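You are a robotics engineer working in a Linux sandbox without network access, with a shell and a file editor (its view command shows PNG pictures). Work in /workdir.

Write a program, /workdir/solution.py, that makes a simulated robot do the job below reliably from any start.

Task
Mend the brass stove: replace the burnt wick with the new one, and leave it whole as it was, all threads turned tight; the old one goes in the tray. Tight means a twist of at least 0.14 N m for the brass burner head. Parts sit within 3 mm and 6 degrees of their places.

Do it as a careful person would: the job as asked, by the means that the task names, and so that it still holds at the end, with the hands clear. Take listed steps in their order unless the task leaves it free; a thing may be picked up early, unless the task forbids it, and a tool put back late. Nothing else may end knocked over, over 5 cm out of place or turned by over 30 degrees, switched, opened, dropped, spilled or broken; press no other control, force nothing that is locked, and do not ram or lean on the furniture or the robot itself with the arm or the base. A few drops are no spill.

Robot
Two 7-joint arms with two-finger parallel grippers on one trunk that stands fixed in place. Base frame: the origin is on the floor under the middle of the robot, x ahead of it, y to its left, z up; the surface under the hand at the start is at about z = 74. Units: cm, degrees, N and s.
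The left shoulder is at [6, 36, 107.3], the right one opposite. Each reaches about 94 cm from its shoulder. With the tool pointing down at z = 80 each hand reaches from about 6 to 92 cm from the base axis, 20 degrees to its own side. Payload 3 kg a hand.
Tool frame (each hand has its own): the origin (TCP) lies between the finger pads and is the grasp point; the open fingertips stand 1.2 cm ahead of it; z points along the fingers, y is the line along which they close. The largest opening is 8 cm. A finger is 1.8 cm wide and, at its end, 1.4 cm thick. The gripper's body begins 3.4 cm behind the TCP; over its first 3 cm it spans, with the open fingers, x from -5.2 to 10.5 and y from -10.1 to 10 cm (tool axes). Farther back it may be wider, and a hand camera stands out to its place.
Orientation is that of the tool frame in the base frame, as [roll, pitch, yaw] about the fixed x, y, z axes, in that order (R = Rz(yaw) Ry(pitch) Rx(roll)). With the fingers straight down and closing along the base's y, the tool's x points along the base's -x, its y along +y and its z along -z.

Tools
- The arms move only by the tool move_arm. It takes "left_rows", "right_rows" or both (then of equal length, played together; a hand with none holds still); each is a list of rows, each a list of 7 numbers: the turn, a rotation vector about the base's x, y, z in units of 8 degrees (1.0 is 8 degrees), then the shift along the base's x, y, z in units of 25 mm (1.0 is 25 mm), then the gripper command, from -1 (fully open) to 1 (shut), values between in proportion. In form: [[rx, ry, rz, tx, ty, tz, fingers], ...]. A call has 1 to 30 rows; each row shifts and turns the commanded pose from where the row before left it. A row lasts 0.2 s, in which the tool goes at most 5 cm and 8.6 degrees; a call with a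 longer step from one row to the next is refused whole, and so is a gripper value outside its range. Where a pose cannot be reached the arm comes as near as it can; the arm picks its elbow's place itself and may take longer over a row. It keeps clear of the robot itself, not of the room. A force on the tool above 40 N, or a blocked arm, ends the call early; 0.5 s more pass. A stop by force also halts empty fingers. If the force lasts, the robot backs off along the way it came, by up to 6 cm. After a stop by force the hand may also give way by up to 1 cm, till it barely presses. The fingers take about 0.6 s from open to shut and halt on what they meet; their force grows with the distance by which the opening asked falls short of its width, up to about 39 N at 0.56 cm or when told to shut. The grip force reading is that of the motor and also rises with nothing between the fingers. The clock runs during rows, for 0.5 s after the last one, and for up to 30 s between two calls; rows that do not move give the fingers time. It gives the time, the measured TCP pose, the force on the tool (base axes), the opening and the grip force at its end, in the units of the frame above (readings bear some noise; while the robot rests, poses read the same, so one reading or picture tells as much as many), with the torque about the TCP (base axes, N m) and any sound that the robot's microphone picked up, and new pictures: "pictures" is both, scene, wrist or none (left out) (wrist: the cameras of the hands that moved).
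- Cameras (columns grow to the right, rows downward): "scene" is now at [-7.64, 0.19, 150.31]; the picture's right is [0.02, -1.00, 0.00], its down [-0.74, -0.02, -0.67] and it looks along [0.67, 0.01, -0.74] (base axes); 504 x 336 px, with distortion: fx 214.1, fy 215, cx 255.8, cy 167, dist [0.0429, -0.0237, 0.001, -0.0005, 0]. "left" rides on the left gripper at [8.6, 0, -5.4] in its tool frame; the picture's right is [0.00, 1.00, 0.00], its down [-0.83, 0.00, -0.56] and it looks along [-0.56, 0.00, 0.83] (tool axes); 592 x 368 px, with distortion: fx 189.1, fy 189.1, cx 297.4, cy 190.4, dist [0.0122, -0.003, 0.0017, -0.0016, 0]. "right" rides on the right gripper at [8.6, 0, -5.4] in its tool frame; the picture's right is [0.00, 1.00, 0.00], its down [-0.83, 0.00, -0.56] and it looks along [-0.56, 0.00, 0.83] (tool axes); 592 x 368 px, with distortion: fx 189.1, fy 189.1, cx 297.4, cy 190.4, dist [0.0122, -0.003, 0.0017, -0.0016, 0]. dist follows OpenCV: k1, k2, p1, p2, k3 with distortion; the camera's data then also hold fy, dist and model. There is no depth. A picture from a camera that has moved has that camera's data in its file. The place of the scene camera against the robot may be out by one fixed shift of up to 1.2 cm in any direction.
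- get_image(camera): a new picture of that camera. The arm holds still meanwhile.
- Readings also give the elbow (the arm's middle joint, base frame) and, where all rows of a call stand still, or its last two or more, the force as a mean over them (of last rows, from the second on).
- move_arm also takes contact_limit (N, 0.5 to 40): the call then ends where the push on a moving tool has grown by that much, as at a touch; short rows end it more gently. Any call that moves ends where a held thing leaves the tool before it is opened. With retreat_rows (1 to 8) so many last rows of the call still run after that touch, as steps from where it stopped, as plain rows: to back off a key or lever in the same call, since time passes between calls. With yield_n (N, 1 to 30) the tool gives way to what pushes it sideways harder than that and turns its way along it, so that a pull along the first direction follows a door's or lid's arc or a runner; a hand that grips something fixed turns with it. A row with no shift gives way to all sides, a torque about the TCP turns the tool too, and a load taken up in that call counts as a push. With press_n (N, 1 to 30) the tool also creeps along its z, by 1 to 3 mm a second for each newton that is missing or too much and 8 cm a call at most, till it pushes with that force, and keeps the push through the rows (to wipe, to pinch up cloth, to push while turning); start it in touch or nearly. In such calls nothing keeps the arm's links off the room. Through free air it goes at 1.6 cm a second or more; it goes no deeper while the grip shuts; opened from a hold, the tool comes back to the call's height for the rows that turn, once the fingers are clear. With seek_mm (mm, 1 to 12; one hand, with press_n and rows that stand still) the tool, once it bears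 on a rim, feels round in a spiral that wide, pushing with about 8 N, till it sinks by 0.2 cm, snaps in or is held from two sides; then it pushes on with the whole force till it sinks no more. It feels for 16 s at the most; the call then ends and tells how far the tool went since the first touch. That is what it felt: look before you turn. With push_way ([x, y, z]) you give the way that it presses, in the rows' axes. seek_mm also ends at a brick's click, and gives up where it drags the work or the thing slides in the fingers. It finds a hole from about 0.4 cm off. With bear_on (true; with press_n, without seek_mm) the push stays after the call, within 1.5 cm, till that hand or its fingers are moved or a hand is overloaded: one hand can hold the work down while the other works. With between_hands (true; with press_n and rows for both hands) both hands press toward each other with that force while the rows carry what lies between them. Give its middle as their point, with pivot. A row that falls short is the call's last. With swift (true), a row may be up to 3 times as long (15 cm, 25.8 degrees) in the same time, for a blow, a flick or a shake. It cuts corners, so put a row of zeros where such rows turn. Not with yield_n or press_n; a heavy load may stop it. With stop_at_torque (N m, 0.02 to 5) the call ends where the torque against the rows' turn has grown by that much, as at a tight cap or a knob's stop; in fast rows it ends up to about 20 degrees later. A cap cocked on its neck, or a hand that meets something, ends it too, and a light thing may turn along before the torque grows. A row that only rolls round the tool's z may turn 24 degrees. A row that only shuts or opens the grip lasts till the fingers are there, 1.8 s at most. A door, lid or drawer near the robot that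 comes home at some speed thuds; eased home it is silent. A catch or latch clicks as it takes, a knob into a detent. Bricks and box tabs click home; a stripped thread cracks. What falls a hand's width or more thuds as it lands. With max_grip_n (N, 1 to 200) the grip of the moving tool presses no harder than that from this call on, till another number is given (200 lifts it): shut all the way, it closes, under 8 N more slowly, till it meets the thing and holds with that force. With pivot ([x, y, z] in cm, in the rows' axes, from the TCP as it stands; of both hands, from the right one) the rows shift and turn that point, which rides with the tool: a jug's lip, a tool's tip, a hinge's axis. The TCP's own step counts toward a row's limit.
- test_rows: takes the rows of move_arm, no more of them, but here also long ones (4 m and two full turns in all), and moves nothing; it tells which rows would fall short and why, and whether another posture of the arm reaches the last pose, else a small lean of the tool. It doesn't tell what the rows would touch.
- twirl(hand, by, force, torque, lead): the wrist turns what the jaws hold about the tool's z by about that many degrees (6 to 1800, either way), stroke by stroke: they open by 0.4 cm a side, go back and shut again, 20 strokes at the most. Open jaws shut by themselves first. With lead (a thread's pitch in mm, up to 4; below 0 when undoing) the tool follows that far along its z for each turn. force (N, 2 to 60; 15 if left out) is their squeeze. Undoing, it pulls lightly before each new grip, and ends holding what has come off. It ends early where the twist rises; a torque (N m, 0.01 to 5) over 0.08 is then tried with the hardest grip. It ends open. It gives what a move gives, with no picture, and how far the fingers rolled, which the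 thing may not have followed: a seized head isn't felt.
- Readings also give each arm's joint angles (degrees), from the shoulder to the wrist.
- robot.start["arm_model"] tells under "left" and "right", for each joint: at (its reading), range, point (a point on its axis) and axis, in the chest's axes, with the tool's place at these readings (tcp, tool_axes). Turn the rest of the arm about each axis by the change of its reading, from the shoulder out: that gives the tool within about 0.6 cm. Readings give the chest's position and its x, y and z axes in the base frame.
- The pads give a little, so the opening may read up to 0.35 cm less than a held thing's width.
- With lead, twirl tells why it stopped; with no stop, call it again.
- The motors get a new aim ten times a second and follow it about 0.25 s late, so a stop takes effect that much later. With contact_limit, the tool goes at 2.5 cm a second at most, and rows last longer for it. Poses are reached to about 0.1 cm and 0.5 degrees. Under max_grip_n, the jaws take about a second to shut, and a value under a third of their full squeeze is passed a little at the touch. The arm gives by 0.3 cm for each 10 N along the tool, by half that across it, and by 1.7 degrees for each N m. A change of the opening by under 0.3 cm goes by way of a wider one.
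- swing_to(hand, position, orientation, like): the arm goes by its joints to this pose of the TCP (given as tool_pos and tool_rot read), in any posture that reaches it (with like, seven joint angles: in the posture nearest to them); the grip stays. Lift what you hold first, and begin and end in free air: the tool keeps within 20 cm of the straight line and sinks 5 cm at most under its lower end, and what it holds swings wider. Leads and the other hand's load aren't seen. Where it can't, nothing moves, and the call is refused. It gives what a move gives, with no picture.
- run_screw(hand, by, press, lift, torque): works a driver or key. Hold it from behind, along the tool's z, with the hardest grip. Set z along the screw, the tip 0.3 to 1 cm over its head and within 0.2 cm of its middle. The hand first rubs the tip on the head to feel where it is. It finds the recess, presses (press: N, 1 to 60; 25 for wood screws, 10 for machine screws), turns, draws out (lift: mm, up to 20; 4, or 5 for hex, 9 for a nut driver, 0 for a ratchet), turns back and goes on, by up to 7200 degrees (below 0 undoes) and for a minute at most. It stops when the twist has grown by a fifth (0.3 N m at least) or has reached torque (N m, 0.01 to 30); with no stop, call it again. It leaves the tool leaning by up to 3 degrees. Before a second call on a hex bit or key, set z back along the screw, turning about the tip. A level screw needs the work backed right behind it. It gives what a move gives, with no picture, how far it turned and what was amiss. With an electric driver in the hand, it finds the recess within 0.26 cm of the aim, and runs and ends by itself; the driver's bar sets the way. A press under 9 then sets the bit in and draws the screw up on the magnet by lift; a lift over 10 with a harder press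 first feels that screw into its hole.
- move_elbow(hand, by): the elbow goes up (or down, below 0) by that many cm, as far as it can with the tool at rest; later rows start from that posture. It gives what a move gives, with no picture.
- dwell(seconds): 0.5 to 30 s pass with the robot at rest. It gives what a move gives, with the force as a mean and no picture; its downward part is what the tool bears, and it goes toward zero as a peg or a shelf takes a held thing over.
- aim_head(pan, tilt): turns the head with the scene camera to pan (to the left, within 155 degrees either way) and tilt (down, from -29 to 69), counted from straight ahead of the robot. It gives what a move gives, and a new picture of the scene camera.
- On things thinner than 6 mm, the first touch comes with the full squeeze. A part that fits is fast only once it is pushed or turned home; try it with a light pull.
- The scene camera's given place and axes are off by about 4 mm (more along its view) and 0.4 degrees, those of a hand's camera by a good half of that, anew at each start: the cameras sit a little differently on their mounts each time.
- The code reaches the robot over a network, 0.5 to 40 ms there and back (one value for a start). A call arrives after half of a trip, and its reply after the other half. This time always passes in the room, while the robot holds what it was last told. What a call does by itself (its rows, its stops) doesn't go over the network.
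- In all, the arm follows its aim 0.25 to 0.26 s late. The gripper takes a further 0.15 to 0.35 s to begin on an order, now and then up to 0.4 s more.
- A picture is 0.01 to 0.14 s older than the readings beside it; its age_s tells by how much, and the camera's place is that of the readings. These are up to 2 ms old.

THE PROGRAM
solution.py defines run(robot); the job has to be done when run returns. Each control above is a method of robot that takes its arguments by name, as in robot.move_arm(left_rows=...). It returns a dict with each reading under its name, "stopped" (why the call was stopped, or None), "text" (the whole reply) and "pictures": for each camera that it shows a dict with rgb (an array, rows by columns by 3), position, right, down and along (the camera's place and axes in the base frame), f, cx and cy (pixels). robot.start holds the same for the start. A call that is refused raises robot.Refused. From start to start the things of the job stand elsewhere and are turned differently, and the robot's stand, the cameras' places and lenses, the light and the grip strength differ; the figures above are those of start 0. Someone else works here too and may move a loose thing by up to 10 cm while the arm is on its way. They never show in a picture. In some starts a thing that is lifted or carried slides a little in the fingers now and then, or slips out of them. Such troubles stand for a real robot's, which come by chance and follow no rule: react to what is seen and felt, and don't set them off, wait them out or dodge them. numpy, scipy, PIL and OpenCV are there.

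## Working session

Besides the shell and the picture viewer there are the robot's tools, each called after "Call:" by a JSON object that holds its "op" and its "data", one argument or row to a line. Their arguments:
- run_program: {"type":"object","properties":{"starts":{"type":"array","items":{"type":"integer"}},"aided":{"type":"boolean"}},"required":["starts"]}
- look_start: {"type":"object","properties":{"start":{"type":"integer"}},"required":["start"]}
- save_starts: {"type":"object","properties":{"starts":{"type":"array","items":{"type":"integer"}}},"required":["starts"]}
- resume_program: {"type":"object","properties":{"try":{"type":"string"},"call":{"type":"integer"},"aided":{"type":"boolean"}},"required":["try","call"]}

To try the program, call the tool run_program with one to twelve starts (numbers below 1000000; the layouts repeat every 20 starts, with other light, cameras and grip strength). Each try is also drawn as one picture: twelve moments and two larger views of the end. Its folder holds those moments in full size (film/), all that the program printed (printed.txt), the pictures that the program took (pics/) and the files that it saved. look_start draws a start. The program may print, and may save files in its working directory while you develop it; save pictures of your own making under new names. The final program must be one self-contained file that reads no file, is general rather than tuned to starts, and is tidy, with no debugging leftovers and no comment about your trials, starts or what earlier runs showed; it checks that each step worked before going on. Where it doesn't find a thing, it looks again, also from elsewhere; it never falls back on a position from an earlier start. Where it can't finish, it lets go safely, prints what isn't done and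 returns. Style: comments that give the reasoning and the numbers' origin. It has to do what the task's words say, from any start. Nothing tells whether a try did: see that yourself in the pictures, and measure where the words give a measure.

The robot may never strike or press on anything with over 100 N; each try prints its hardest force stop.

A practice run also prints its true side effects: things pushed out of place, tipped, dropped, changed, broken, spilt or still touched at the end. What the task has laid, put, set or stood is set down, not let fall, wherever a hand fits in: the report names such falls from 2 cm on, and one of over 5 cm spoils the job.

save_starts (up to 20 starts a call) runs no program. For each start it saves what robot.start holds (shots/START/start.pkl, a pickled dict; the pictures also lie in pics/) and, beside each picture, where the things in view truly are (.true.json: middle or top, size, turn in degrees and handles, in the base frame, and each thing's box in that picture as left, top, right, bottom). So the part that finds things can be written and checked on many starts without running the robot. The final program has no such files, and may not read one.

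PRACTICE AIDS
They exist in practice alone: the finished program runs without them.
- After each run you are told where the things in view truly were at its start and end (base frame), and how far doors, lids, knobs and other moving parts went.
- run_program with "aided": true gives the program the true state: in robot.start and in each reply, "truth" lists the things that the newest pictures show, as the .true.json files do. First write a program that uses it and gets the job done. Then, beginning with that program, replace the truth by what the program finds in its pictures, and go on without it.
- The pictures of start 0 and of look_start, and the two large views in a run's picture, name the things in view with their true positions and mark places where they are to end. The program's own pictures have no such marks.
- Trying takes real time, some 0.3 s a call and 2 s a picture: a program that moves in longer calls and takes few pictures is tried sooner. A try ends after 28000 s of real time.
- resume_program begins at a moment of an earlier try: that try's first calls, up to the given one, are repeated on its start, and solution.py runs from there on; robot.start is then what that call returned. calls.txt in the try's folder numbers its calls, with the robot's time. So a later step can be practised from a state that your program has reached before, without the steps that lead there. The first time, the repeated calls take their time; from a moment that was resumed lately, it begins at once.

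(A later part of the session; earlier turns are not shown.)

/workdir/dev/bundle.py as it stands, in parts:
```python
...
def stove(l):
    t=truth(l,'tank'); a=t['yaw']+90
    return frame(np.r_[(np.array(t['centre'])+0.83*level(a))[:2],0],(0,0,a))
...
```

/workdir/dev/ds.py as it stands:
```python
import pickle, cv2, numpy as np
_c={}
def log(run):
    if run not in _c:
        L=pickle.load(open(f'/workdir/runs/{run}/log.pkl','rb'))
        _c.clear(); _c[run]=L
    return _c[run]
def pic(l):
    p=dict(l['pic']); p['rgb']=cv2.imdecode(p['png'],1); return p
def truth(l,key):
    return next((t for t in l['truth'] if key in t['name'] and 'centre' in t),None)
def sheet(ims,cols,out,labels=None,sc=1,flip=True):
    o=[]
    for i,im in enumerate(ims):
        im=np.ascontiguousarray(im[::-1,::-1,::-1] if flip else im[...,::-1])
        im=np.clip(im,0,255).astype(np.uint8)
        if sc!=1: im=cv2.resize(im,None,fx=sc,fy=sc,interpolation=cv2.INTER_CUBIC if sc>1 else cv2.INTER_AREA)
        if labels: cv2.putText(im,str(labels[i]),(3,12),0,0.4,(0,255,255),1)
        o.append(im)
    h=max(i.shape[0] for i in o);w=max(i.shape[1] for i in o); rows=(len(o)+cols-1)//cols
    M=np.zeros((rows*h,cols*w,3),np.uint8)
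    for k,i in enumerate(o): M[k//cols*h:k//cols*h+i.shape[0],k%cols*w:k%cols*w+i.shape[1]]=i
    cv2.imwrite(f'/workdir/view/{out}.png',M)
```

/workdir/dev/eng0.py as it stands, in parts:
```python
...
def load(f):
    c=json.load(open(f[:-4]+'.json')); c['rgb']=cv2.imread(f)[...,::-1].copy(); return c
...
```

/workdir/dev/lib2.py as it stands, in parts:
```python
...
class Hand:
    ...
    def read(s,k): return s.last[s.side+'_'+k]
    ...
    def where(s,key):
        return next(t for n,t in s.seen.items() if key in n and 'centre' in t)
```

```bash
cd /workdir; cat > src/a_geometry.py <<'E'
"""Replaces the burnt wick of the brass stove.

The stove is taken apart from the top (pot rest, outer cap, inner cap, burner head, wick) and
built up again in the reverse order. Each thing is found by its colour and then measured by
laying its outline on the edges in the hand camera's pictures. Units: cm, degrees, N, N m.
"""
import functools
import itertools

import cv2
import numpy as np
from scipy.spatial.transform import Rotation

X, Y, Z = np.eye(3)


# ---------------------------------------------------------------- geometry

def frame(at=(0, 0, 0), turn=(0, 0, 0)):
    """A 4x4 pose from a place and a rotation vector in degrees."""
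    pose = np.eye(4)
    pose[:3, :3] = cv2.Rodrigues(np.radians(np.array(turn, float)))[0]
    pose[:3, 3] = at
    return pose


def turn_of(pose):
    return Rotation.from_matrix(pose[:3, :3]).as_rotvec(degrees=True)


def inverse(pose):
    back = np.eye(4)
    back[:3, :3] = pose[:3, :3].T
    back[:3, 3] = -pose[:3, 3] @ pose[:3, :3]
    return back


def carry(pose, points):
    return np.asarray(points, float) @ pose[:3, :3].T + pose[:3, 3]


def about(point, turn):
    return frame(point, turn) @ frame(-np.asarray(point))


def unit(vectors):
    return vectors / (np.linalg.norm(vectors, axis=-1, keepdims=True) + 1e-12)


def apart(a, b):
    """Distance in plan."""
    return np.linalg.norm((np.asarray(a) - b)[..., :2], axis=-1)


def wrap(angle, period=360):
    return (angle + period / 2) % period - period / 2


def heading(vector):
    return np.degrees(np.arctan2(vector[1], vector[0]))


def level(angle):
    return np.array([np.cos(np.radians(angle)), np.sin(np.radians(angle)), 0])


def tilt_of(pose):
    return np.degrees(np.arccos(np.clip(pose[2, 2], -1, 1)))


def steps(length, pitch):
    """Evenly spaced fractions along an edge of that length."""
    count = max(1, round(length / pitch))
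    return (np.arange(count) + 0.5) / count


def grid(pitch, x=0, y=0, z=0):
    """All shifts within +-x, +-y and +-z, as one list with z running fastest."""
    axes = [pitch * np.arange(-round(reach / pitch), round(reach / pitch) + 1) for reach in (x, y, z)]
    return np.stack(np.meshgrid(*axes, indexing="ij"), -1).reshape(-1, 3)


class Solid:
    """A piece of a shape. Its edges are rows of (point, tangent, normals of the two faces)."""

    def place(self, pose, edges):
        self.back = inverse(pose)
        self.edges = np.array(edges, float) @ pose[:3, :3].T
        self.edges[:, 0] += pose[:3, 3]


class Turned(Solid):
    """A solid of revolution; its (radius, height) outline runs counter-clockwise."""
    FACETS = 48
    CELL = 0.02

    def __init__(self, outline, pose=np.eye(4), pitch=0.2):
        outline = np.array(outline, float)
        runs = np.roll(outline, -1, 0) - outline
        normals = unit(runs[:, ::-1] * [1, -1])

        def spin(rz, angle):
            return np.stack(np.broadcast_arrays(rz[0] * np.cos(angle), rz[0] * np.sin(angle), rz[1]), -1)

        edges = []
        around = 2 * np.pi * np.arange(self.FACETS) / self.FACETS
        half = np.pi / self.FACETS
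        for corner, run, normal, before in zip(outline, runs, normals, np.roll(normals, 1, 0)):
            if corner[0] > 0:
                a = 2 * np.pi * steps(2 * np.pi * corner[0], pitch)
                edges.append([spin(corner, a), spin((1, 0), a + np.pi / 2), spin(before, a), spin(normal, a)])
            if abs(normal[0]) > 0.1 and corner[0] + run[0] / 2 > 0:
                edges += [[spin(corner + share * run, around), spin(unit(run), around),
                           spin(normal, around - half), spin(normal, around + half)]
                          for share in steps(np.linalg.norm(run), pitch)]
        self.place(pose, np.concatenate([np.stack(edge, 1) for edge in edges]))

        self.low = np.array([0, outline[:, 1].min() - 1])
        self.high = outline.max(0) + 1
        inside = np.zeros(np.int32((self.high - self.low) / self.CELL + 2)[::-1], np.uint8)
        cv2.fillPoly(inside, [np.int32(np.round((outline - self.low) / self.CELL))], 1)
        self.table = self.CELL * (cv2.distanceTransform(1 - inside, cv2.DIST_L2, 5)
                                  - cv2.distanceTransform(inside, cv2.DIST_L2, 5))

    def distance(self, points):
        local = carry(self.back, points)
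        r, z = np.hypot(local[..., 0], local[..., 1]), local[..., 2]
        near_r, near_z = np.minimum(r, self.high[0]), np.clip(z, self.low[1], self.high[1])
        cell = self.table[np.int32((near_z - self.low[1]) / self.CELL + 0.5), np.int32(near_r / self.CELL + 0.5)]
        # Past the table's border the distance grows again by what is left of the way.
        return np.hypot(cell + r - near_r, z - near_z) * np.where(z == near_z, np.sign(cell + r - near_r), 1) \
            if False else cell + np.hypot(r - near_r, z - near_z)


class Block(Solid):
    def __init__(self, low, high, pose=np.eye(4), pitch=0.4):
        self.middle, self.half = np.add(high, low) / 2, np.subtract(high, low) / 2
        edges = []
        for along, a, b in ((X, Y, Z), (Y, Z, X), (Z, X, Y)):
            for a_, b_ in itertools.product((a, -a), (b, -b)):
                edges += [[self.middle + self.half * (a_ + b_ + (2 * share - 1) * along), along, a_, b_]
                          for share in steps(2 * self.half @ along, pitch)]
        self.place(pose, edges)

    def distance(self, points):
        out = np.abs(carry(self.back, points) - self.middle) - self.half
        return np.linalg.norm(np.maximum(out, 0), axis=-1) + np.minimum(out.max(-1), 0)


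class Shape:
    def __init__(self, *solids):
        self.solids = solids
        self.edges = np.concatenate([solid.edges for solid in solids])
        self.sharp = np.sum(self.edges[:, 2] * self.edges[:, 3], 1) < 0.3
        self.exposed = np.concatenate([
            np.all([other.distance(solid.edges[:, 0]) > 0.03 for other in solids if other is not solid]
                   + [np.ones(len(solid.edges), bool)], 0) for solid in solids])
        points = self.edges[:, 0]
        self.cloud = points[np.unique(np.round(points / 0.4), axis=0, return_index=True)[1]]
        self.middle = (points.min(0) + points.max(0)) / 2
        self.radius = np.linalg.norm(points - self.middle, axis=1).max()

    def distance(self, points):
        return np.min([solid.distance(points) for solid in self.solids], 0)


class Body:
    def __init__(self, shape, pose):
        self.shape, self.pose = shape, pose

    @property
    def middle(self):
        return carry(self.pose, self.shape.middle)

    @property
    def cloud(self):
        return carry(self.pose, self.shape.cloud)

    @property
    def foot(self):
        return carry(self.pose, self.shape.edges[:, 0])[:, 2].min()

    def distance(self, points):
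        """Signed distance to the surface; far points get that to the bounding sphere, which is less."""
        rough = np.linalg.norm(points - self.middle, axis=-1) - self.shape.radius
        near = rough < 2
        if near.any():
            rough[near] = self.shape.distance(carry(inverse(self.pose), points[near]))
        return rough


E
python3 - <<'E'
p='/workdir/src/a_geometry.py'; s=open(p).read()
a=s.index("        # Past the table's border"); b=s.index("class Block")
s=s[:a]+"        return cell + np.hypot(r - near_r, z - near_z)\n\n\n"+s[b:]
open(p,'w').write(s)
E
cat > src/b_shapes.py <<'E'
# ---------------------------------------------------------------- the things
# Sizes were measured by fitting these outlines to close pictures. The stove and all its parts
# share one frame: the origin lies under the middle of the tank, x points away from the pump.
# So a part is in its place when its pose equals the tank's.

def rod(radius, low, high, pose=np.eye(4), pitch=0.2):
    return Turned([(0, low), (radius, low), (radius, high), (0, high)], pose, pitch)


def cap(radius, top, chamfer, wall):
    """Both caps stand on the floor of the burner head, 11.2 above the tank's foot."""
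    return Shape(Turned([(radius - wall, 11.2), (radius, 11.2), (radius, top - chamfer), (radius - chamfer, top),
                         (0, top), (0, top - wall), (radius - wall, top - wall)]))


THIRDS = [frame(turn=(0, 0, angle)) for angle in (0, 120, 240)]
DOME = [(6.23 * np.cos(a) ** 0.613, 1.78 + 3.87 * np.sin(a) ** 0.613) for a in np.radians(np.arange(0, 81, 10))]
STEM = Turned([(0, 6.6), (2.1, 6.6), (2.15, 7.09), (2.0, 7.09), (1.95, 6.8),  # the dish round its foot
               (0.6, 6.8), (0.6, 9.11), (0.38, 9.11), (0.38, 9.76), (0, 9.76)])
PUMP = Turned([(0, 5.5), (0.65, 5.5), (0.65, 7.19), (0.2, 7.19), (0.2, 8), (0.67, 8), (0.67, 8.69), (0, 8.69)],
              frame((0, 0, 3.05), (0, -90, 0)))
SOCKETS = [Turned([(0, 1.92), (0.56, 1.92), (0.56, 4.16), (0.42, 4.16), (0.42, 2.4), (0, 2.4)],
                  third @ frame((6.62, 0, 0))) for third in THIRDS]
TANK = Shape(Turned([(0, 0), (5.93, 0), (5.93, 0.4), (6.23, 0.5), *DOME, (0, 5.65)], pitch=0.4),
             rod(0.74, 5.4, 5.7, frame(4.29 * level(-60))), STEM, PUMP, *SOCKETS)
REST = Shape(Turned([(6.06, 15.33), (6.98, 15.33), (6.98, 15.5), (6.06, 15.5)], pitch=0.4),
             rod(1.085, 15.28, 16.3, pitch=0.4),
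             *[Block((0, -0.245, 15.26), (6.97, 0.245, 16.37), third) for third in THIRDS],
             *[rod(0.283, 2.4, 15.33, third @ frame((6.59, 0, 0)), 0.4) for third in THIRDS])
WICK = Shape(Turned([(0.86, 6.8), (1.73, 6.8), (1.9, 6.97), (1.9, 7.83), (1.73, 8), (0.86, 8),
                     (0.71, 7.85), (0.71, 6.95)]))
HEAD = Shape(Turned([(0.45, 9.2), (0.97, 9.2), (0.97, 10.4), (2.19, 10.4), (2.19, 11.61), (2.13, 11.67),
                     (2.02, 11.67), (2.02, 11.14), (0.81, 11.34), (0.81, 12.69), (0.69, 12.81), (0, 12.81),
                     (0, 10), (0.45, 10)]))
INNER_CAP = cap(1.115, 13.37, 0.06, 0.17)
OUTER_CAP = cap(1.855, 14.09, 0.15, 0.12)

# The board's origin is the middle of its top; it carries one low peg. The tray's lies on the table.
BOARD_HEIGHT = 1.2
BOARD = Shape(Block((-11, -17, -BOARD_HEIGHT), (11, 17, 0)), rod(0.6, 0, 0.8, frame((-4.9, -12.1, 0))))
TRAY_FLOOR = 0.4
TRAY = Shape(Block((-4.5, -5.5, 0), (4.5, 5.5, TRAY_FLOOR)),
             *[Block(low, (4.5, 5.5, 2.6), frame(turn=(0, 0, angle)))
               for low in ((4.1, -5.5, 0), (-4.5, 5.1, 0)) for angle in (0, 180)])

# Colours as ranges of ln(R/G), ln(G/B) and ln(G), each less that of the table's mat in the same
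# camera, which takes out the light and the colour cast. The ranges hold what the things showed.
COLOURS = {
    "mat": ((-0.04, 0.04), (-0.04, 0.04), (-1.0, 0.45)),
    "wood": ((0.22, 0.38), (0.17, 0.34), (-0.65, 0.6)),
    "red": ((0.95, 3.0), (-0.25, 0.27), (-2.5, 0.3)),
    "brass": ((0.27, 0.8), (0.52, 1.6), (-2.0, 0.8)),
    "rust": ((0.45, 1.05), (0.27, 0.68), (-2.6, 0.3)),
    "steel": ((0.02, 0.14), (-0.16, -0.045), (-1.3, 0.7)),
    "white": ((0.06, 0.2), (-0.08, 0.07), (0.2, 1.5)),
    "char": ((0.19, 0.45), (0.04, 0.3), (-2.4, -0.65)),
}


class Part(Body):
    """A loose part and the way to handle it.

    hold: where the TCP goes in the plain grip from above; waist: the height of the middle of what
    the pads meet; width, gap: the jaws' opening on it and round it; rests: the tilts it lies still
    at; entry: how far above its place it first meets the stove.
    """

    def __init__(self, name, shape, colours, hold, waist, width, gap, squeeze, rests, entry):
        super().__init__(shape, None)
        self.name, self.colours, self.rests, self.entry = name, colours, rests, entry
        self.hold, self.waist = np.array(hold, float), waist * Z
        self.width, self.gap, self.squeeze = width, gap, squeeze
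        self.seated = True


def make_parts():
    # The holds keep the fingertips (1.2 past the TCP) just above the rim that each part stands in.
    # Wicks get a soft grip, caps a middling one; the head and the thin spoke need all there is.
    wick = dict(shape=WICK, hold=8.5 * Z, waist=7.4, width=3.75, gap=5.4, squeeze=15, rests=(0, 90), entry=3)
    return (Part("pot rest", REST, ["char"], (2.15, 0, 15.8), 15.8, 0.48, 2.2, 200, (0,), 1.8),
            Part("outer cap", OUTER_CAP, ["rust"], 13.15 * Z, 12.65, 3.7, 5.4, 25, (0, 90, 180), 2.2),
            Part("inner cap", INNER_CAP, ["steel"], 13.1 * Z, 12.3, 2.2, 3.8, 25, (0, 90, 180), 1.65),
            Part("burner head", HEAD, ["brass", "rust"], 11.3 * Z, 11.05, 4.33, 6.2, 200, (0, 46, 90, 143), 0.6),
            Part("burnt wick", colours=["char"], **wick), Part("new wick", colours=["white"], **wick))


@functools.lru_cache(None)
def joined(*shapes):
    return Shape(*[solid for shape in shapes for solid in shape.solids])


@functools.lru_cache(None)
def gripper(opening, whole):
    """The fingers, with the whole span of the housing or only the palm that its camera looks past."""
    half = opening / 2
    solids = [Block((-5.2, -10.1, -20), (10.5, 10.1, -3.4), pitch=1) if whole
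              else Block((-3, -10.1, -6), (1.8, 10.1, -3.4), pitch=1)]
    for side in (frame(), frame(turn=(0, 0, 180))):
        solids += [Block((-0.9, half, -0.7), (0.9, half + 1.4, 1.2), side),
                   Block((-1, -1.9, -3.6), (1, 0, 0), side @ frame((0, half + 1.6, 0), (32, 0, 0)))]
    return Shape(*solids)


E
cat > src/c_vision.py <<'E'
# ---------------------------------------------------------------- pictures

# A hand camera in its tool frame, as the robot's description gives it, and how far off that may be.
CAMERA = frame((8.6, 0, -5.4), (0, -34.19, 0)) @ frame(turn=(0, 0, 90))
MOUNT_PLAY = [0.3, 0.3, 0.3, 0.4, 0.4, 0.4]


def sample(image, pixels):
    """The image's values at any array of pixels."""
    flat = np.float32(pixels).reshape(-1, 2)
    padded = np.resize(flat, (len(flat) // 1000 + 1, 1000, 2)) if len(flat) else np.zeros((1, 1, 2), "f")
    values = cv2.remap(image, padded, None, cv2.INTER_LINEAR).reshape(-1, *image.shape[2:])
    return values[:len(flat)].reshape(pixels.shape[:-1] + image.shape[2:])


class View:
    """One picture of a hand's camera. Its place comes from the tool's, which is read more exactly."""

    def __init__(self, picture, hand):
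        self.hand, self.tool = hand, hand.pose
        self.fingers = Body(gripper(round(hand.opening, 1), False), self.tool)
        self.focal = np.array([picture["f"], picture["fy"]])
        self.centre = np.array([picture["cx"], picture["cy"]])
        self.lens = np.array(picture["dist"], float)
        self.rgb = cv2.GaussianBlur(np.float32(picture["rgb"]), (0, 0), 0.6)
        self.size = np.array(self.rgb.shape[1::-1])

    @functools.cached_property
    def grain(self):
        """Edge direction at each pixel as a doubled angle, so that contrast of either sign counts.

        It saturates at a step of about a twentieth of the brightness, well above the noise.
        """
        gx, gy = (cv2.Sobel(self.rgb, -1, *order, scale=1 / 8) for order in ((1, 0), (0, 1)))
        xx, yy, xy = (gx * gx).sum(2), (gy * gy).sum(2), (gx * gy).sum(2)
        faint = 3 * (1.5 + 0.02 * self.rgb.mean(2)) ** 2
        return np.dstack([xx - yy, 2 * xy]) / (xx + yy + faint)[..., None]

    @functools.cached_property
    def tint(self):
        red, green, blue = np.log(self.rgb + 4).transpose(2, 0, 1)
        return np.dstack([red - green, green - blue, green])

    @property
    def pose(self):
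        return self.tool @ CAMERA @ self.hand.mount

    @property
    def eye(self):
        return self.pose[:3, 3]

    def project(self, points):
        local = carry(inverse(self.pose), points)
        depth = np.maximum(local[..., 2], 1e-3)
        x, y = np.clip(local[..., 0] / depth, -2.5, 2.5), np.clip(local[..., 1] / depth, -2.5, 2.5)
        k1, k2, p1, p2, k3 = self.lens
        r = x * x + y * y
        gain = 1 + r * (k1 + r * (k2 + r * k3))
        bent = np.stack([x * gain + 2 * p1 * x * y + p2 * (r + 2 * x * x),
                         y * gain + 2 * p2 * x * y + p1 * (r + 2 * y * y)], -1)
        return np.where((r < 4)[..., None], bent * self.focal + self.centre, -999.0)

    def shows(self, pixels):
        return np.all((pixels > 3) & (pixels < self.size - 4), -1)

    def hidden(self, points, bodies):
        """Marches from each point to the camera, by steps as long as the clear distance."""
        way = self.eye - points
        length = np.linalg.norm(way, axis=1)
        way /= length[:, None]
        hit = np.zeros(len(points), bool)
        for body in bodies:
            gone = np.full(len(points), 0.05)
            for _ in range(40):
                live = np.flatnonzero(~hit & (gone < length))
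                if not len(live):
                    break
                clear = body.distance(points[live] + way[live] * gone[live, None])
                hit[live] = clear < 0.01 * gone[live]
                gone[live] += np.maximum(clear, 0.04 + 0.025 * gone[live])
        return hit

    def coloured(self, colours):
        bounds = np.array([COLOURS[colour] for colour in colours]) + self.hand.mat_tint[:, None]
        return np.float32(np.any([cv2.inRange(self.tint, *bound.T) for bound in bounds], 0))

    def covered(self, bodies):
        """The pixels that these bodies fill, each solid taken as convex."""
        mask = np.zeros(self.size[::-1], np.float32)
        for body in bodies:
            for solid in body.shape.solids:
                pixels = self.project(carry(body.pose, solid.edges[:, 0]))
                pixels = pixels[pixels[:, 0] > -999]
                if len(pixels):
                    cv2.fillConvexPoly(mask, cv2.convexHull(np.int32(np.round(pixels))), 1)
        return mask

    def open_pixels(self, bodies=()):
        """All but the gripper (its palm fills the lowest tenth) and the given bodies."""
        mask = 1 - cv2.dilate(self.covered([self.fingers, *bodies]), np.ones((5, 5)))
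        mask[int(0.9 * self.size[1]):] = 0
        return mask


def votes(views, points, colours, known=(), blur=0.0):
    """For each point: in how many views it has one of the colours, and how many show it at all.

    `blur` (cm) takes the share of the colour round the point instead.
    """
    hits, seen = np.zeros((2, len(points)))
    for view in views:
        free = view.open_pixels(known)
        both = np.dstack([free * view.coloured(colours), free])
        if blur:
            spread = blur * view.focal[0] / np.linalg.norm(points.mean(0) - view.eye)
            both = cv2.GaussianBlur(both, (0, 0), spread)
        values = sample(both, view.project(points))
        hits += values[:, 0]
        seen += values[:, 1]
    return hits, seen


def peaks(points, scores, least, count, spacing):
    """The best-scoring points, no two nearer than `spacing`."""
    scores, found = scores.copy(), []
    while len(found) < count and scores.max() > least:
        found.append(points[scores.argmax()])
        scores[apart(points, found[-1]) < spacing] = 0
    return found


# ---------------------------------------------------------------- fitting shapes to pictures

class Outline:
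    """The contours and sharp edges of a body that one view can see."""

    def __init__(self, view, body, others=()):
        self.view = view
        edges = body.shape.edges
        sight = carry(inverse(body.pose), view.eye) - edges[:, 0]
        a, b = (np.sum(edges[:, face] * sight, 1) > 0 for face in (2, 3))
        index = np.flatnonzero(((a != b) | (a & body.shape.sharp)) & body.shape.exposed)
        index = index[view.shows(view.project(carry(body.pose, edges[index, 0])))]
        lifted = carry(body.pose, edges[index, 0] + 0.04 * unit(edges[index, 2] + edges[index, 3]))
        index = index[~view.hidden(lifted, [body, view.fingers, *others])]
        self.points, self.tangents, self.contour = edges[index, 0], edges[index, 1], (a != b)[index]

    def pixels(self, pose):
        return self.view.project(carry(pose, self.points))

    def normals(self, pose):
        along = self.view.project(carry(pose, self.points + 0.01 * self.tangents)) - self.pixels(pose)
        return unit(along[:, ::-1] * [1, -1])

    def agreement(self, pose, shifts, blur):
        """For each shift of the body, the summed match between its edges and the picture's."""
        nx, ny = self.normals(pose).T
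        grain = cv2.GaussianBlur(self.view.grain, (0, 0), blur)
        seen = sample(grain, self.view.project(carry(pose, self.points) + shifts[:, None]))
        return np.sum(seen[..., 0] * (nx * nx - ny * ny) + seen[..., 1] * 2 * nx * ny, 1)

    def measure(self, pose, spread):
        """Finds the likeliest picture edge across each point: (place, normal, weight)."""
        pixels, normals = self.pixels(pose), self.normals(pose)
        across = np.arange(-2.5 * spread - 1.5, 2.5 * spread + 1.6, 0.5)
        lines = pixels[:, None] + across[:, None] * normals[:, None]
        sideways = (normals[:, ::-1] * [1, -1])[:, None]
        colours = sum(sample(self.view.rgb, lines + k * sideways) for k in (-1, 0, 1)) / 3
        slope = np.linalg.norm(colours[:, 2:] - colours[:, :-2], axis=2)
        left, peak, right = slope[:, :-2], slope[:, 1:-1], slope[:, 2:]
        offset = across[2:-2] + 0.25 * (right - left) / np.maximum(2 * peak - left - right, 1e-6)
        strength = peak ** 2 / (peak ** 2 + (4 + 0.08 * colours[:, 2:-2].mean(2)) ** 2)
        weight = np.where((peak >= left) & (peak > right), strength * np.exp(-0.5 * (offset / spread) ** 2), 0)
        best = np.arange(len(pixels)), weight.argmax(1)
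        found = pixels + normals * np.where(weight[best] > 0, offset[best], 0)[:, None]
        return found, normals, weight[best] * np.where(self.contour, 1, 0.4)


def solve(misses, priors, values):
    """One Gauss-Newton step on weighted misses (pixels), each value tied loosely to zero."""
    now = misses(values)
    slopes = np.stack([(misses(values + 0.01 * step) - now) / 0.01 for step in np.eye(len(values))], 1)
    tie = 1 / np.square(priors)
    return values - np.linalg.solve(slopes.T @ slopes + np.diag(tie), slopes.T @ now + tie * values)


def fit(body, views, freedom, others=(), axes=np.eye(4), with_mount=False):
    """Moves the body until its outline lies on the pictures' edges; returns the share that does.

    `freedom` tells how far it may shift (cm) and turn (degrees) along the given axes.
    `with_mount` also fits how the camera sits on the hand.
    """
    freedom = np.r_[freedom, MOUNT_PLAY if with_mount else np.zeros(6)]
    free = np.flatnonzero(freedom)
    pivot = axes.copy()
    pivot[:3, 3] = body.middle
    hand = views[0].hand
    start, mount = inverse(pivot) @ body.pose, hand.mount

    def apply(values):
        change = np.zeros(12)
        change[free] = values
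        body.pose = pivot @ frame(change[:3], change[3:6]) @ start
        hand.mount = mount @ frame(change[6:9], change[9:])

    def misses(values):
        apply(values)
        return np.concatenate([np.sqrt(weight) * np.sum((outline.pixels(body.pose) - found) * normals, 1)
                               for outline, (found, normals, weight) in zip(outlines, measured)])

    values = np.zeros(len(free))
    for round_, spread in enumerate((3, 3, 2, 2, 1.4, 1, 1, 0.8)):  # pixels searched, coarse to fine
        if round_ in (0, 5):
            outlines = [o for o in (Outline(view, body, others) for view in views) if len(o.points)]
        if not outlines:
            return 0.0
        measured = [outline.measure(body.pose, spread) for outline in outlines]
        values = solve(misses, freedom[free], values)
        apply(values)
    weights = np.concatenate([weight[o.contour] for o, (_, _, weight) in zip(outlines, measured)])
    return weights.sum() / max(len(weights), 20)


def sweep(body, views, shifts, others=(), blur=1.0):
    """Moves the body by the shift that matches the pictures best; returns the mean match there."""
    outlines = [Outline(view, body, others) for view in views]
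    match = sum(outline.agreement(body.pose, shifts, blur) for outline in outlines)
    body.pose = frame(shifts[match.argmax()]) @ body.pose
    return match.max() / max(20, sum(len(outline.points) for outline in outlines))


def best_fit(shape, poses, views, shifts, freedom, others=(), blur=1.0, axes=np.eye(4), keep=4):
    """Sweeps from each pose and fits the most promising: (quality, pose) of the best."""
    bodies = [Body(shape, pose) for pose in poses]
    matches = [sweep(body, views, shifts, others, blur) for body in bodies]
    chosen = [bodies[index] for index in np.argsort(matches)[::-1][:keep]]
    qualities = [fit(body, views, freedom, others, axes) for body in chosen]
    return max(qualities), chosen[np.argmax(qualities)].pose


E
cat > dev/env2.py <<'E'
import sys,time,glob; sys.path.insert(0,'/workdir/dev')
from ds import *
for f in sorted(glob.glob('/workdir/src/*.py')): exec(compile(open(f).read(),f,'exec'))
np.set_printoptions(precision=2, suppress=True, linewidth=200)
def six(T): return np.r_[T[:3,3],turn_of(T)]
class FakeHand:
    def __init__(s,mount=np.eye(4)): s.mount=mount; s.mat_tint=None
    def view(s,l):
        s.pose=frame(l['pos']); s.pose[:3,:3]=l['rot']; s.opening=float(l['opening']); return View(pic(l),s)
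def draw(view,bodies,box=None,sc=4,others=()):
    P=[]
    for b in bodies:
        o=Outline(view,b,[x for x in list(bodies)+list(others) if x is not b]); P.append((o.pixels(b.pose),o.contour))
    al=np.concatenate([p for p,_ in P])
    if box is None:
        if not len(al): return np.zeros((10,10,3))
        lo=np.maximum(al.min(0)-8,0).astype(int); hi=np.minimum(al.max(0)+8,view.size).astype(int); box=(*lo,*hi)
    x0,y0,x1,y1=box
    if sc>20: sc=sc/max(x1-x0,y1-y0)
    im=cv2.resize(np.uint8(255*(view.rgb[y0:y1,x0:x1]/255)**0.7),None,fx=sc,fy=sc,interpolation=cv2.INTER_CUBIC)
    for p,c in P:
        for q,k in zip(p,c): cv2.circle(im,tuple(np.int32(((q-[x0,y0]+0.5)*sc-0.5)*16)),16,(0,255,0) if k else (255,0,255),-1,cv2.LINE_AA,4)
    return im
def true_stove(l):
    t=truth(l,'tank'); a=t['yaw']+90
    return frame(np.r_[(np.array(t['centre'])+0.83*level(a))[:2],75.2],(0,0,a))
E
cat > /tmp/s7.py <<'E'
t0=__import__('time').time()
exec(open('/workdir/dev/env2.py').read())
print(time.time()-t0); print(CAMERA); print([(len(s.edges),len(s.cloud)) for s in (TANK,REST,HEAD,WICK,OUTER_CAP,BOARD,TRAY,gripper(5.0,True))])
M=pickle.load(open('/workdir/dev/mounts.pkl','rb'))
L=log('009_start9'); H=FakeHand(M[9]); ims=[]
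for i in (37,16,1,15):
    v=H.view(L[i]); im=v.rgb*(0.5+0.5*v.open_pixels())[...,None]
    if i in(37,1):
        b=Body(BOARD,frame((-1,-2,0))@true_stove(L[1])); 
        o=Outline(v,b)
        for q in o.pixels(b.pose): cv2.circle(im,(int(q[0]+.5),int(q[1]+.5)),1,(0,255,0),-1)
    ims.append(im)
sheet(ims,2,'out',sc=1.3)
E
python3 /tmp/s7.py
```

```text
1.3095629215240479
[[ 0.   -0.83 -0.56  8.6 ]
 [ 1.    0.    0.    0.  ]
 [ 0.   -0.56  0.83 -5.4 ]
 [ 0.    0.    0.    1.  ]]
[(7039, 1882), (5568, 1123), (2123, 378), (902, 216), (1672, 352), (802, 601), (716, 522), (460, 417)]
```

View /workdir/view/out.png

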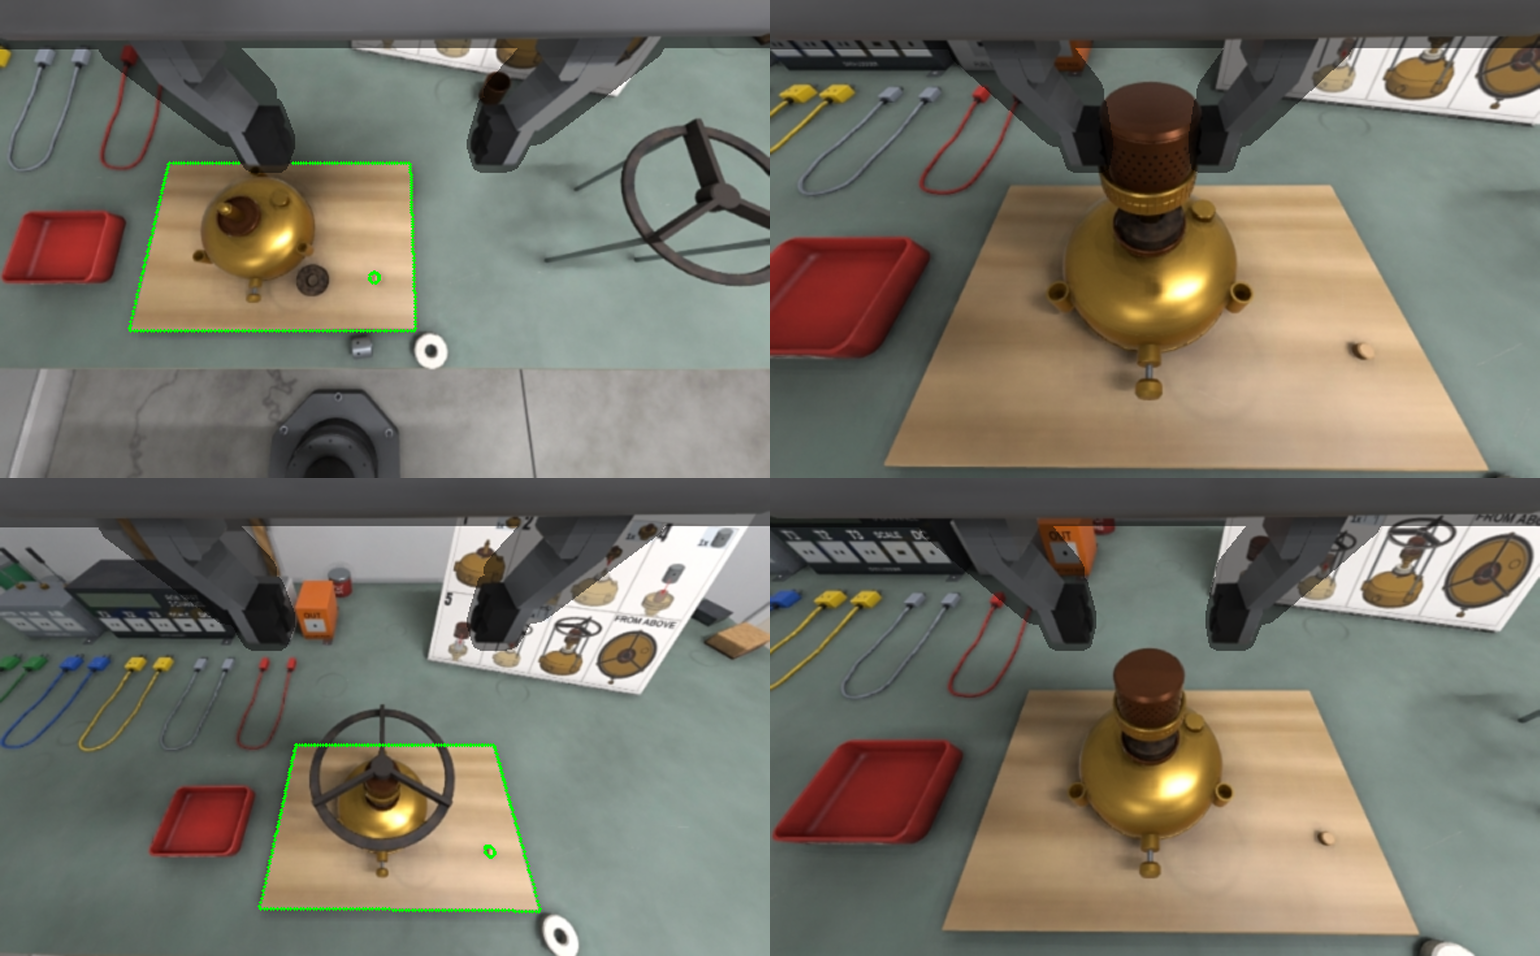

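```bash
cd /workdir; cat > /tmp/s8.py <<'E'
exec(open('/workdir/dev/env2.py').read())
M=pickle.load(open('/workdir/dev/mounts.pkl','rb'))
def posed(shape, middle, tilt, way):
    return frame(middle, tilt * level(way + 90)) @ frame(-shape.middle)
def attitudes(most):
    return [(tilt, way) for tilt in np.arange(0, most + 1, 22.5)
            for way in 360 * steps(360 * np.sin(np.radians(tilt)), 25)]
P=dict(zip(('rest','outer','inner','burner','burnt','new wick'),make_parts()))
def ends(part,views):
    out=[]
    zs=part.shape.edges[:,0,2]; r=part.width/2
    disc=grid(r/8,r,r); disc=disc[apart(disc,0)<0.68*r]
    for z,s in ((zs.min(),-1),(zs.max(),1)):
        pts=carry(part.pose,disc+z*Z); o=[]
        for v in views:
            c=s*part.pose[:3,2]@unit(v.eye-pts.mean(0))
            if c>0.25:
                t=sample(v.tint,v.project(pts))[:,2]-v.hand.mat_tint[2]; o.append('%.2f:%.2f/%.2f'%(c,t.mean(),t.std()))
        out.append(o)
    return out
ims=[];lab=[];res=[]
for s in range(9,19):
    L=log(f'009_start{s}'); H=FakeHand(M[s]); v=H.view(L[1]); pts=grid(1,20,40)+[62,-10,74]; px=v.project(pts)
    H.mat_tint=np.median(sample(v.tint,px[sample(v.open_pixels(),px)>0.9]),0)
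    for k,part in list(P.items())[1:]:
        ls=[l for l in L if l['tag']=='near '+k]
        if not ls or truth(ls[-1],k) is None: continue
        t=truth(ls[-1],k); V=[H.view(l) for l in ls]; t0=time.time()
        pts=np.array(t['centre'])+[1,-1,0.5]+grid(0.25,3,3,2)
        tank=Body(TANK,true_stove(L[37])); known=[tank] if k in('burner','outer') else []
        h,n=votes(V,pts,part.colours,known,blur=0.4*part.shape.radius); sc=h/(n+0.5); mid=pts[sc.argmax()]
        poses=[posed(part.shape,mid,*a) for a in attitudes(180 if k=='burner' else 90)]
        q,part.pose=best_fit(part.shape,poses,V,grid(0.2,0.6,0.6,0.4),[1,1,1,20,20,20],[tank])
        e=''
        if k in('outer','inner'):
            f=Body(part.shape,part.pose@about(part.shape.middle,(180,0,0))); q2=fit(f,V,[1,1,1,20,20,20],[tank])
            e='flipq %.2f %s'%(q2,ends(part,V))
        print(s,k,'sc %.2f'%sc.max(),mid-t['centre'],'q %.2f'%q,part.middle-t['centre'],'tilt %.0f/%d'%(tilt_of(part.pose),t['tilt']),'foot %.2f'%part.foot,'%.1fs'%(time.time()-t0),e,flush=True)
        if k in('outer','inner','burner'): ims.append(draw(V[1],[part],sc=200)); lab.append(f'{s} {k} {t["tilt"]}')
sheet(ims,7,'out',lab)
E
python3 /tmp/s8.py
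```

```text
9 inner sc 0.66 [-0.25 -0.25  0.5 ] q 0.46 [-0.03 -0.19  0.09] tilt 81/90 foot 73.91 2.0s flipq 0.59 [[], ['0.43:-0.70/0.30', '0.52:-0.66/0.24']]
9 burnt sc 0.78 [ 0.25  0.5  -0.5 ] q 0.81 [ 0.    0.06 -0.01] tilt 0/0 foot 75.17 2.9s 
9 new wick sc 0.33 [ 0.5  -0.75  0.5 ] q 0.78 [ 0.03 -0.04 -0.02] tilt 1/0 foot 73.96 3.0s 
10 inner sc 0.61 [0. 0. 1.] q 0.43 [ 0.   -0.08  0.11] tilt 6/0 foot 75.21 2.4s flipq 0.48 [[], ['0.80:0.18/0.03', '0.76:-0.24/0.02', '0.81:-0.00/0.00']]
10 burner sc 0.80 [-0.    0.25 -0.25] q 0.57 [-0.07  0.07  0.01] tilt 3/0 foot 75.16 6.5s 
10 burnt sc 0.73 [ 0.    0.5  -0.25] q 0.66 [-0.01 -0.01  0.02] tilt 1/180 foot 75.19 2.9s 
10 new wick sc 0.37 [-0.25 -0.5  -1.  ] q 0.41 [ 0.19 -0.1  -0.44] tilt 42/0 foot 73.75 2.8s 
11 inner sc 0.56 [0.   0.   0.75] q 0.44 [-0.    0.02  0.05] tilt 88/90 foot 74.01 8.5s flipq 0.42 [['0.46:-1.23/0.16'], ['0.52:-0.64/0.07']]
11 burner sc 0.74 [ 0.    0.   -0.25] q 0.55 [0.04 0.05 0.06] tilt 51/46 foot 73.88 8.5s 
11 burnt sc 0.62 [-0.25 -0.25  0.  ] q 0.73 [ 0.03 -0.04 -0.02] tilt 17/18 foot 80.29 3.6s 
11 new wick sc 0.55 [-0.25 -0.5  -1.  ] q 0.64 [ 0.05  0.05 -0.11] tilt 4/0 foot 74.97 4.0s 
12 outer sc 0.64 [ 0.25  0.25 -1.  ] q 0.53 [-0.02 -0.05 -0.04] tilt 7/180 foot 74.90 3.5s flipq 0.57 [[], ['0.88:-2.56/0.17', '0.94:-2.19/0.18', '0.91:-2.35/0.29']]
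12 inner sc 0.49 [0.   0.   0.75] q 0.52 [ 0.02  0.08 -0.13] tilt 2/180 foot 75.04 2.6s flipq 0.57 [[], ['0.91:-1.04/0.23', '0.88:-0.86/0.11', '0.89:-1.00/0.20']]
12 burner sc 0.79 [0. 0. 0.] q 0.55 [ 0.   -0.08  0.12] tilt 141/143 foot 75.27 6.3s 
12 burnt sc 0.56 [ 0.25  0.   -1.  ] q 0.57 [ 0.05  0.02 -0.04] tilt 26/155 foot 79.36 3.8s 
12 new wick sc 0.52 [-0.5  -0.25 -0.5 ] q 0.77 [0.03 0.02 0.  ] tilt 1/0 foot 73.98 2.7s 
13 outer sc 0.30 [ 0.5   0.75 -0.5 ] q 0.61 [0.11 0.15 0.1 ] tilt 3/180 foot 73.95 3.5s flipq 0.64 [[], ['0.82:-2.81/0.18', '0.78:-2.40/0.21', '0.81:-2.91/0.13']]
13 inner sc 0.56 [ 0.   -0.    0.75] q 0.55 [0.02 0.11 0.06] tilt 88/90 foot 75.21 2.5s flipq 0.52 [['0.40:-0.97/0.15'], []]
13 burner sc 0.48 [0.25 0.   1.25] q 0.41 [ 0.1  -0.02  0.38] tilt 15/0 foot 84.88 5.3s 
13 burnt sc 0.48 [-0.25 -0.25 -1.5 ] q 0.49 [-0.3  -0.16 -1.21] tilt 25/0 foot 80.12 3.7s 
13 new wick sc 0.31 [ 0.75 -0.5   0.25] q 0.70 [ 0.03 -0.05  0.07] tilt 1/0 foot 74.03 3.1s 
14 outer sc 0.33 [-0.25 -0.5   2.  ] q 0.33 [-0.6   0.13  1.36] tilt 43/180 foot 74.44 2.5s flipq 0.23 [[], ['0.58:-1.04/0.74', '0.98:-2.29/0.78']]
14 inner sc 0.50 [0.   0.25 0.5 ] q 0.60 [-0.   -0.01 -0.  ] tilt 1/180 foot 75.19 3.1s flipq 0.57 [[], ['0.90:-1.13/0.23', '0.90:-0.80/0.10', '0.90:-1.05/0.13']]
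14 burner sc 0.81 [ 0.    0.   -0.25] q 0.59 [ 0.04  0.05 -0.19] tilt 1/0 foot 74.98 10.5s 
14 burnt sc 0.58 [-0.25  0.25  0.25] q 0.72 [-0.02 -0.01 -0.03] tilt 51/50 foot 80.33 3.3s 
14 new wick sc 0.56 [ 0.5  -0.5   0.75] q 0.82 [0.02 0.04 0.05] tilt 44/43 foot 74.02 2.7s 
15 outer sc 0.69 [0. 0. 0.] q 0.54 [ 0.04 -0.17 -0.24] tilt 70/90 foot 74.63 2.9s flipq 0.56 [[], ['0.52:-0.74/0.25', '0.58:-0.72/0.24']]
15 burner sc 0.74 [ 0.   0.  -0.5] q 0.64 [-0.05 -0.03  0.03] tilt 48/46 foot 75.09 5.2s 
15 burnt sc 0.51 [ 0.   -0.25 -1.  ] q 0.56 [ 0.07  0.02 -0.06] tilt 25/155 foot 79.26 3.2s 
15 new wick sc 0.36 [ 0.25 -0.75  0.75] q 0.70 [-0.08  0.01 -0.03] tilt 1/0 foot 75.15 2.8s 
16 outer sc 0.65 [ 0.    0.5  -0.25] q 0.65 [ 0.04  0.03 -0.04] tilt 2/180 foot 75.05 5.6s flipq 0.59 [[], ['0.89:-2.43/0.21', '0.91:-2.28/0.16', '0.92:-2.28/0.41']]
16 burner sc 0.76 [0. 0. 0.] q 0.44 [-0.04  0.06 -0.04] tilt 3/0 foot 75.10 5.9s 
16 new wick sc 0.31 [-0.25 -1.    0.25] q 0.32 [-0.23 -0.41  0.61] tilt 67/0 foot 74.49 4.2s 
17 burnt sc 0.70 [ 0.25  0.5  -0.75] q 0.82 [0.05 0.04 0.02] tilt 1/180 foot 75.17 4.4s 
17 new wick sc 0.49 [-0.5  -0.5  -0.75] q 0.69 [-0.06  0.03 -0.03] tilt 1/0 foot 73.94 2.5s 
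18 burnt sc 0.75 [ 0.25  0.5  -0.5 ] q 0.82 [0.03 0.02 0.03] tilt 1/180 foot 75.20 3.3s 
18 new wick sc 0.34 [ 0.5  -0.5   0.25] q 0.71 [ 0.06  0.05 -0.01] tilt 0/0 foot 73.98 3.2s 
```

View /workdir/view/out.png

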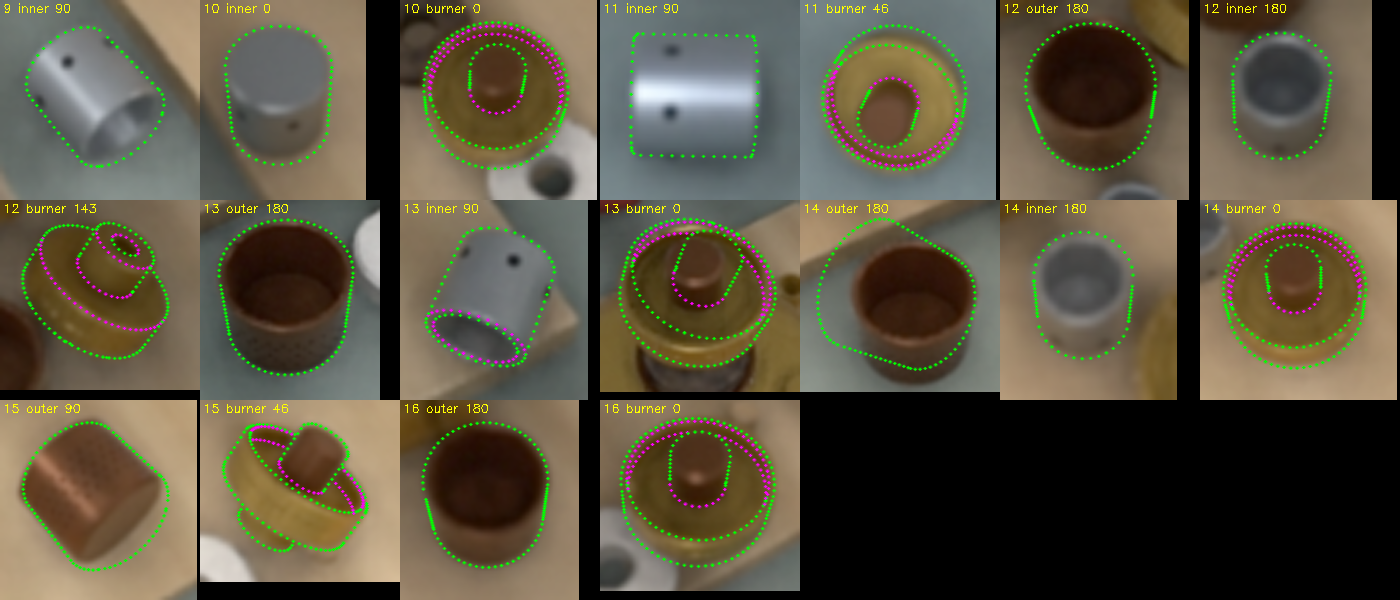

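```bash
cd /workdir; python3 - <<'E'
p='/workdir/src/c_vision.py'; s=open(p).read()
s=s.replace('''        self.points, self.tangents, self.contour = edges[index, 0], edges[index, 1], (a != b)[index]
''','''        self.points, self.tangents, self.contour = edges[index, 0], edges[index, 1], (a != b)[index]
        # Tangents run so that the picture's normals point away from the body.
        outward = np.sum(np.cross(sight[index], self.tangents) * (edges[index, 2] + edges[index, 3]), 1)
        self.tangents = self.tangents * np.where(outward > 0, 1, -1)[:, None]
''')
s=s.replace('''    def agreement(self, pose, shifts, blur):
        """For each shift of the body, the summed match between its edges and the picture's."""
        nx, ny = self.normals(pose).T
        grain = cv2.GaussianBlur(self.view.grain, (0, 0), blur)
        seen = sample(grain, self.view.project(carry(pose, self.points) + shifts[:, None]))
        return np.sum(seen[..., 0] * (nx * nx - ny * ny) + seen[..., 1] * 2 * nx * ny, 1)
''','''    def agreement(self, pose, shifts, colours, blur):
        """For each shift of the body, the summed match between its edges and the picture's."""
        nx, ny = self.normals(pose).T
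        wanted = np.c_[nx * nx - ny * ny, 2 * nx * ny, nx * self.contour, ny * self.contour]
        pixels = self.view.project(carry(pose, self.points) + shifts[:, None])
        return np.sum(sample(self.view.edges(colours, blur), pixels) * wanted, (1, 2))
''')
a=s.index("    @functools.cached_property\n    def grain"); b=s.index("    @functools.cached_property\n    def tint")
s=s[:a]+s[b:]
s=s.replace('''        self.size = np.array(self.rgb.shape[1::-1])
''','''        self.size = np.array(self.rgb.shape[1::-1])
        self.edge_maps = {}
''')
s=s.replace('''    def covered(self, bodies):''','''    def edges(self, colours, blur):
        """Per pixel: the direction of any edge, and the way out of the given colours at their border.

        The first is a doubled angle, so that contrast of either sign counts. It saturates at a
        step of about a twentieth of the brightness, well above the grain.
        """
        def slopes(image):
            return [cv2.Sobel(image, -1, *order, scale=1 / 8) for order in ((1, 0), (0, 1))]

        if (colours, blur) not in self.edge_maps:
            gx, gy = slopes(self.rgb)
            xx, yy, xy = (gx * gx).sum(2), (gy * gy).sum(2), (gx * gy).sum(2)
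            total = xx + yy + 3 * (1.5 + 0.02 * self.rgb.mean(2)) ** 2
            outside = -2 * self.coloured(colours) if colours else 0 * total
            maps = np.dstack([(xx - yy) / total, 2 * xy / total, *slopes(outside)])
            self.edge_maps[colours, blur] = cv2.GaussianBlur(maps, (0, 0), blur)
        return self.edge_maps[colours, blur]

    def covered(self, bodies):''')
a=s.index("def sweep(")
s=s[:a]+'''def sweep(body, views, shifts=np.zeros((1, 3)), others=(), blur=1.0):
    """Moves the body by the shift that matches the pictures best; returns the mean match there."""
    outlines = [Outline(view, body, others) for view in views]
    match = sum(outline.agreement(body.pose, shifts, body.colours, blur) for outline in outlines)
    body.pose = frame(shifts[match.argmax()]) @ body.pose
    return match.max() / max(20, sum(len(outline.points) for outline in outlines))


def best_fit(body, poses, views, shifts, freedom, others=(), blur=1.0, axes=np.eye(4)):
    """Sweeps the body from each pose, fits the four most promising and keeps the best.

    Returns its match plus the share of its outline on edges: about 1 or more for the real thing.
    """
    trials = [Body(body.shape, pose, body.colours) for pose in poses]
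    matches = [sweep(trial, views, shifts, others, blur) for trial in trials]
    trials = [trials[index] for index in np.argsort(matches)[::-1][:4]]
    scores = [fit(trial, views, freedom, others, axes) + sweep(trial, views, others=others) for trial in trials]
    body.pose = trials[np.argmax(scores)].pose
    return max(scores)


'''
open(p,'w').write(s)
p='/workdir/src/a_geometry.py'; s=open(p).read()
s=s.replace('''    def __init__(self, shape, pose):
        self.shape, self.pose = shape, pose
''','''    def __init__(self, shape, pose, colours=()):
        self.shape, self.pose, self.colours = shape, pose, colours
''')
open(p,'w').write(s)
p='/workdir/src/b_shapes.py'; s=open(p).read()
s=s.replace('''        super().__init__(shape, None)
        self.name, self.colours, self.rests, self.entry = name, colours, rests, entry''','''        super().__init__(shape, None, colours)
        self.name, self.rests, self.entry = name, rests, entry''')
import re
s=s.replace('["char"]','("char",)').replace('["rust"]','("rust",)').replace('["steel"]','("steel",)').replace('["brass", "rust"]','("brass", "rust")').replace('["white"]','("white",)')
s=s.replace('"white": ((0.06, 0.2), (-0.08, 0.07), (0.2, 1.5))','"white": ((0.06, 0.2), (-0.045, 0.1), (-0.5, 1.5))')
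s=s.replace('"rust": ((0.45, 1.05), (0.27, 0.68), (-2.6, 0.3))','"rust": ((0.45, 1.3), (0.25, 0.75), (-3.3, 0.3))')
open(p,'w').write(s)
E
cat > /tmp/s9.py <<'E'
exec(open('/workdir/dev/env2.py').read())
M=pickle.load(open('/workdir/dev/mounts.pkl','rb'))
ims=[];lab=[]
for s in (9,12,13,14,16):
    L=log(f'009_start{s}'); H=FakeHand(M[s]); v=H.view(L[1]); pts=grid(1,20,40)+[62,-10,74]; px=v.project(pts)
    H.mat_tint=np.median(sample(v.tint,px[sample(v.open_pixels(),px)>0.9]),0)
    ls=[l for l in L if l['tag'].startswith('near')]
    for l in (ls[1],):
        v=H.view(l); im=np.zeros_like(v.rgb)
        for c,col in dict(mat=(0,90,0),wood=(150,130,90),red=(255,0,0),brass=(255,220,0),rust=(150,50,0),steel=(0,120,255),white=(255,255,255),char=(160,0,160)).items(): im[v.coloured((c,))>0]=col
        ims+=[v.rgb,im]
sheet(ims,2,'out',sc=0.9)
E
python3 /tmp/s9.py
```

```text
(no output)
```

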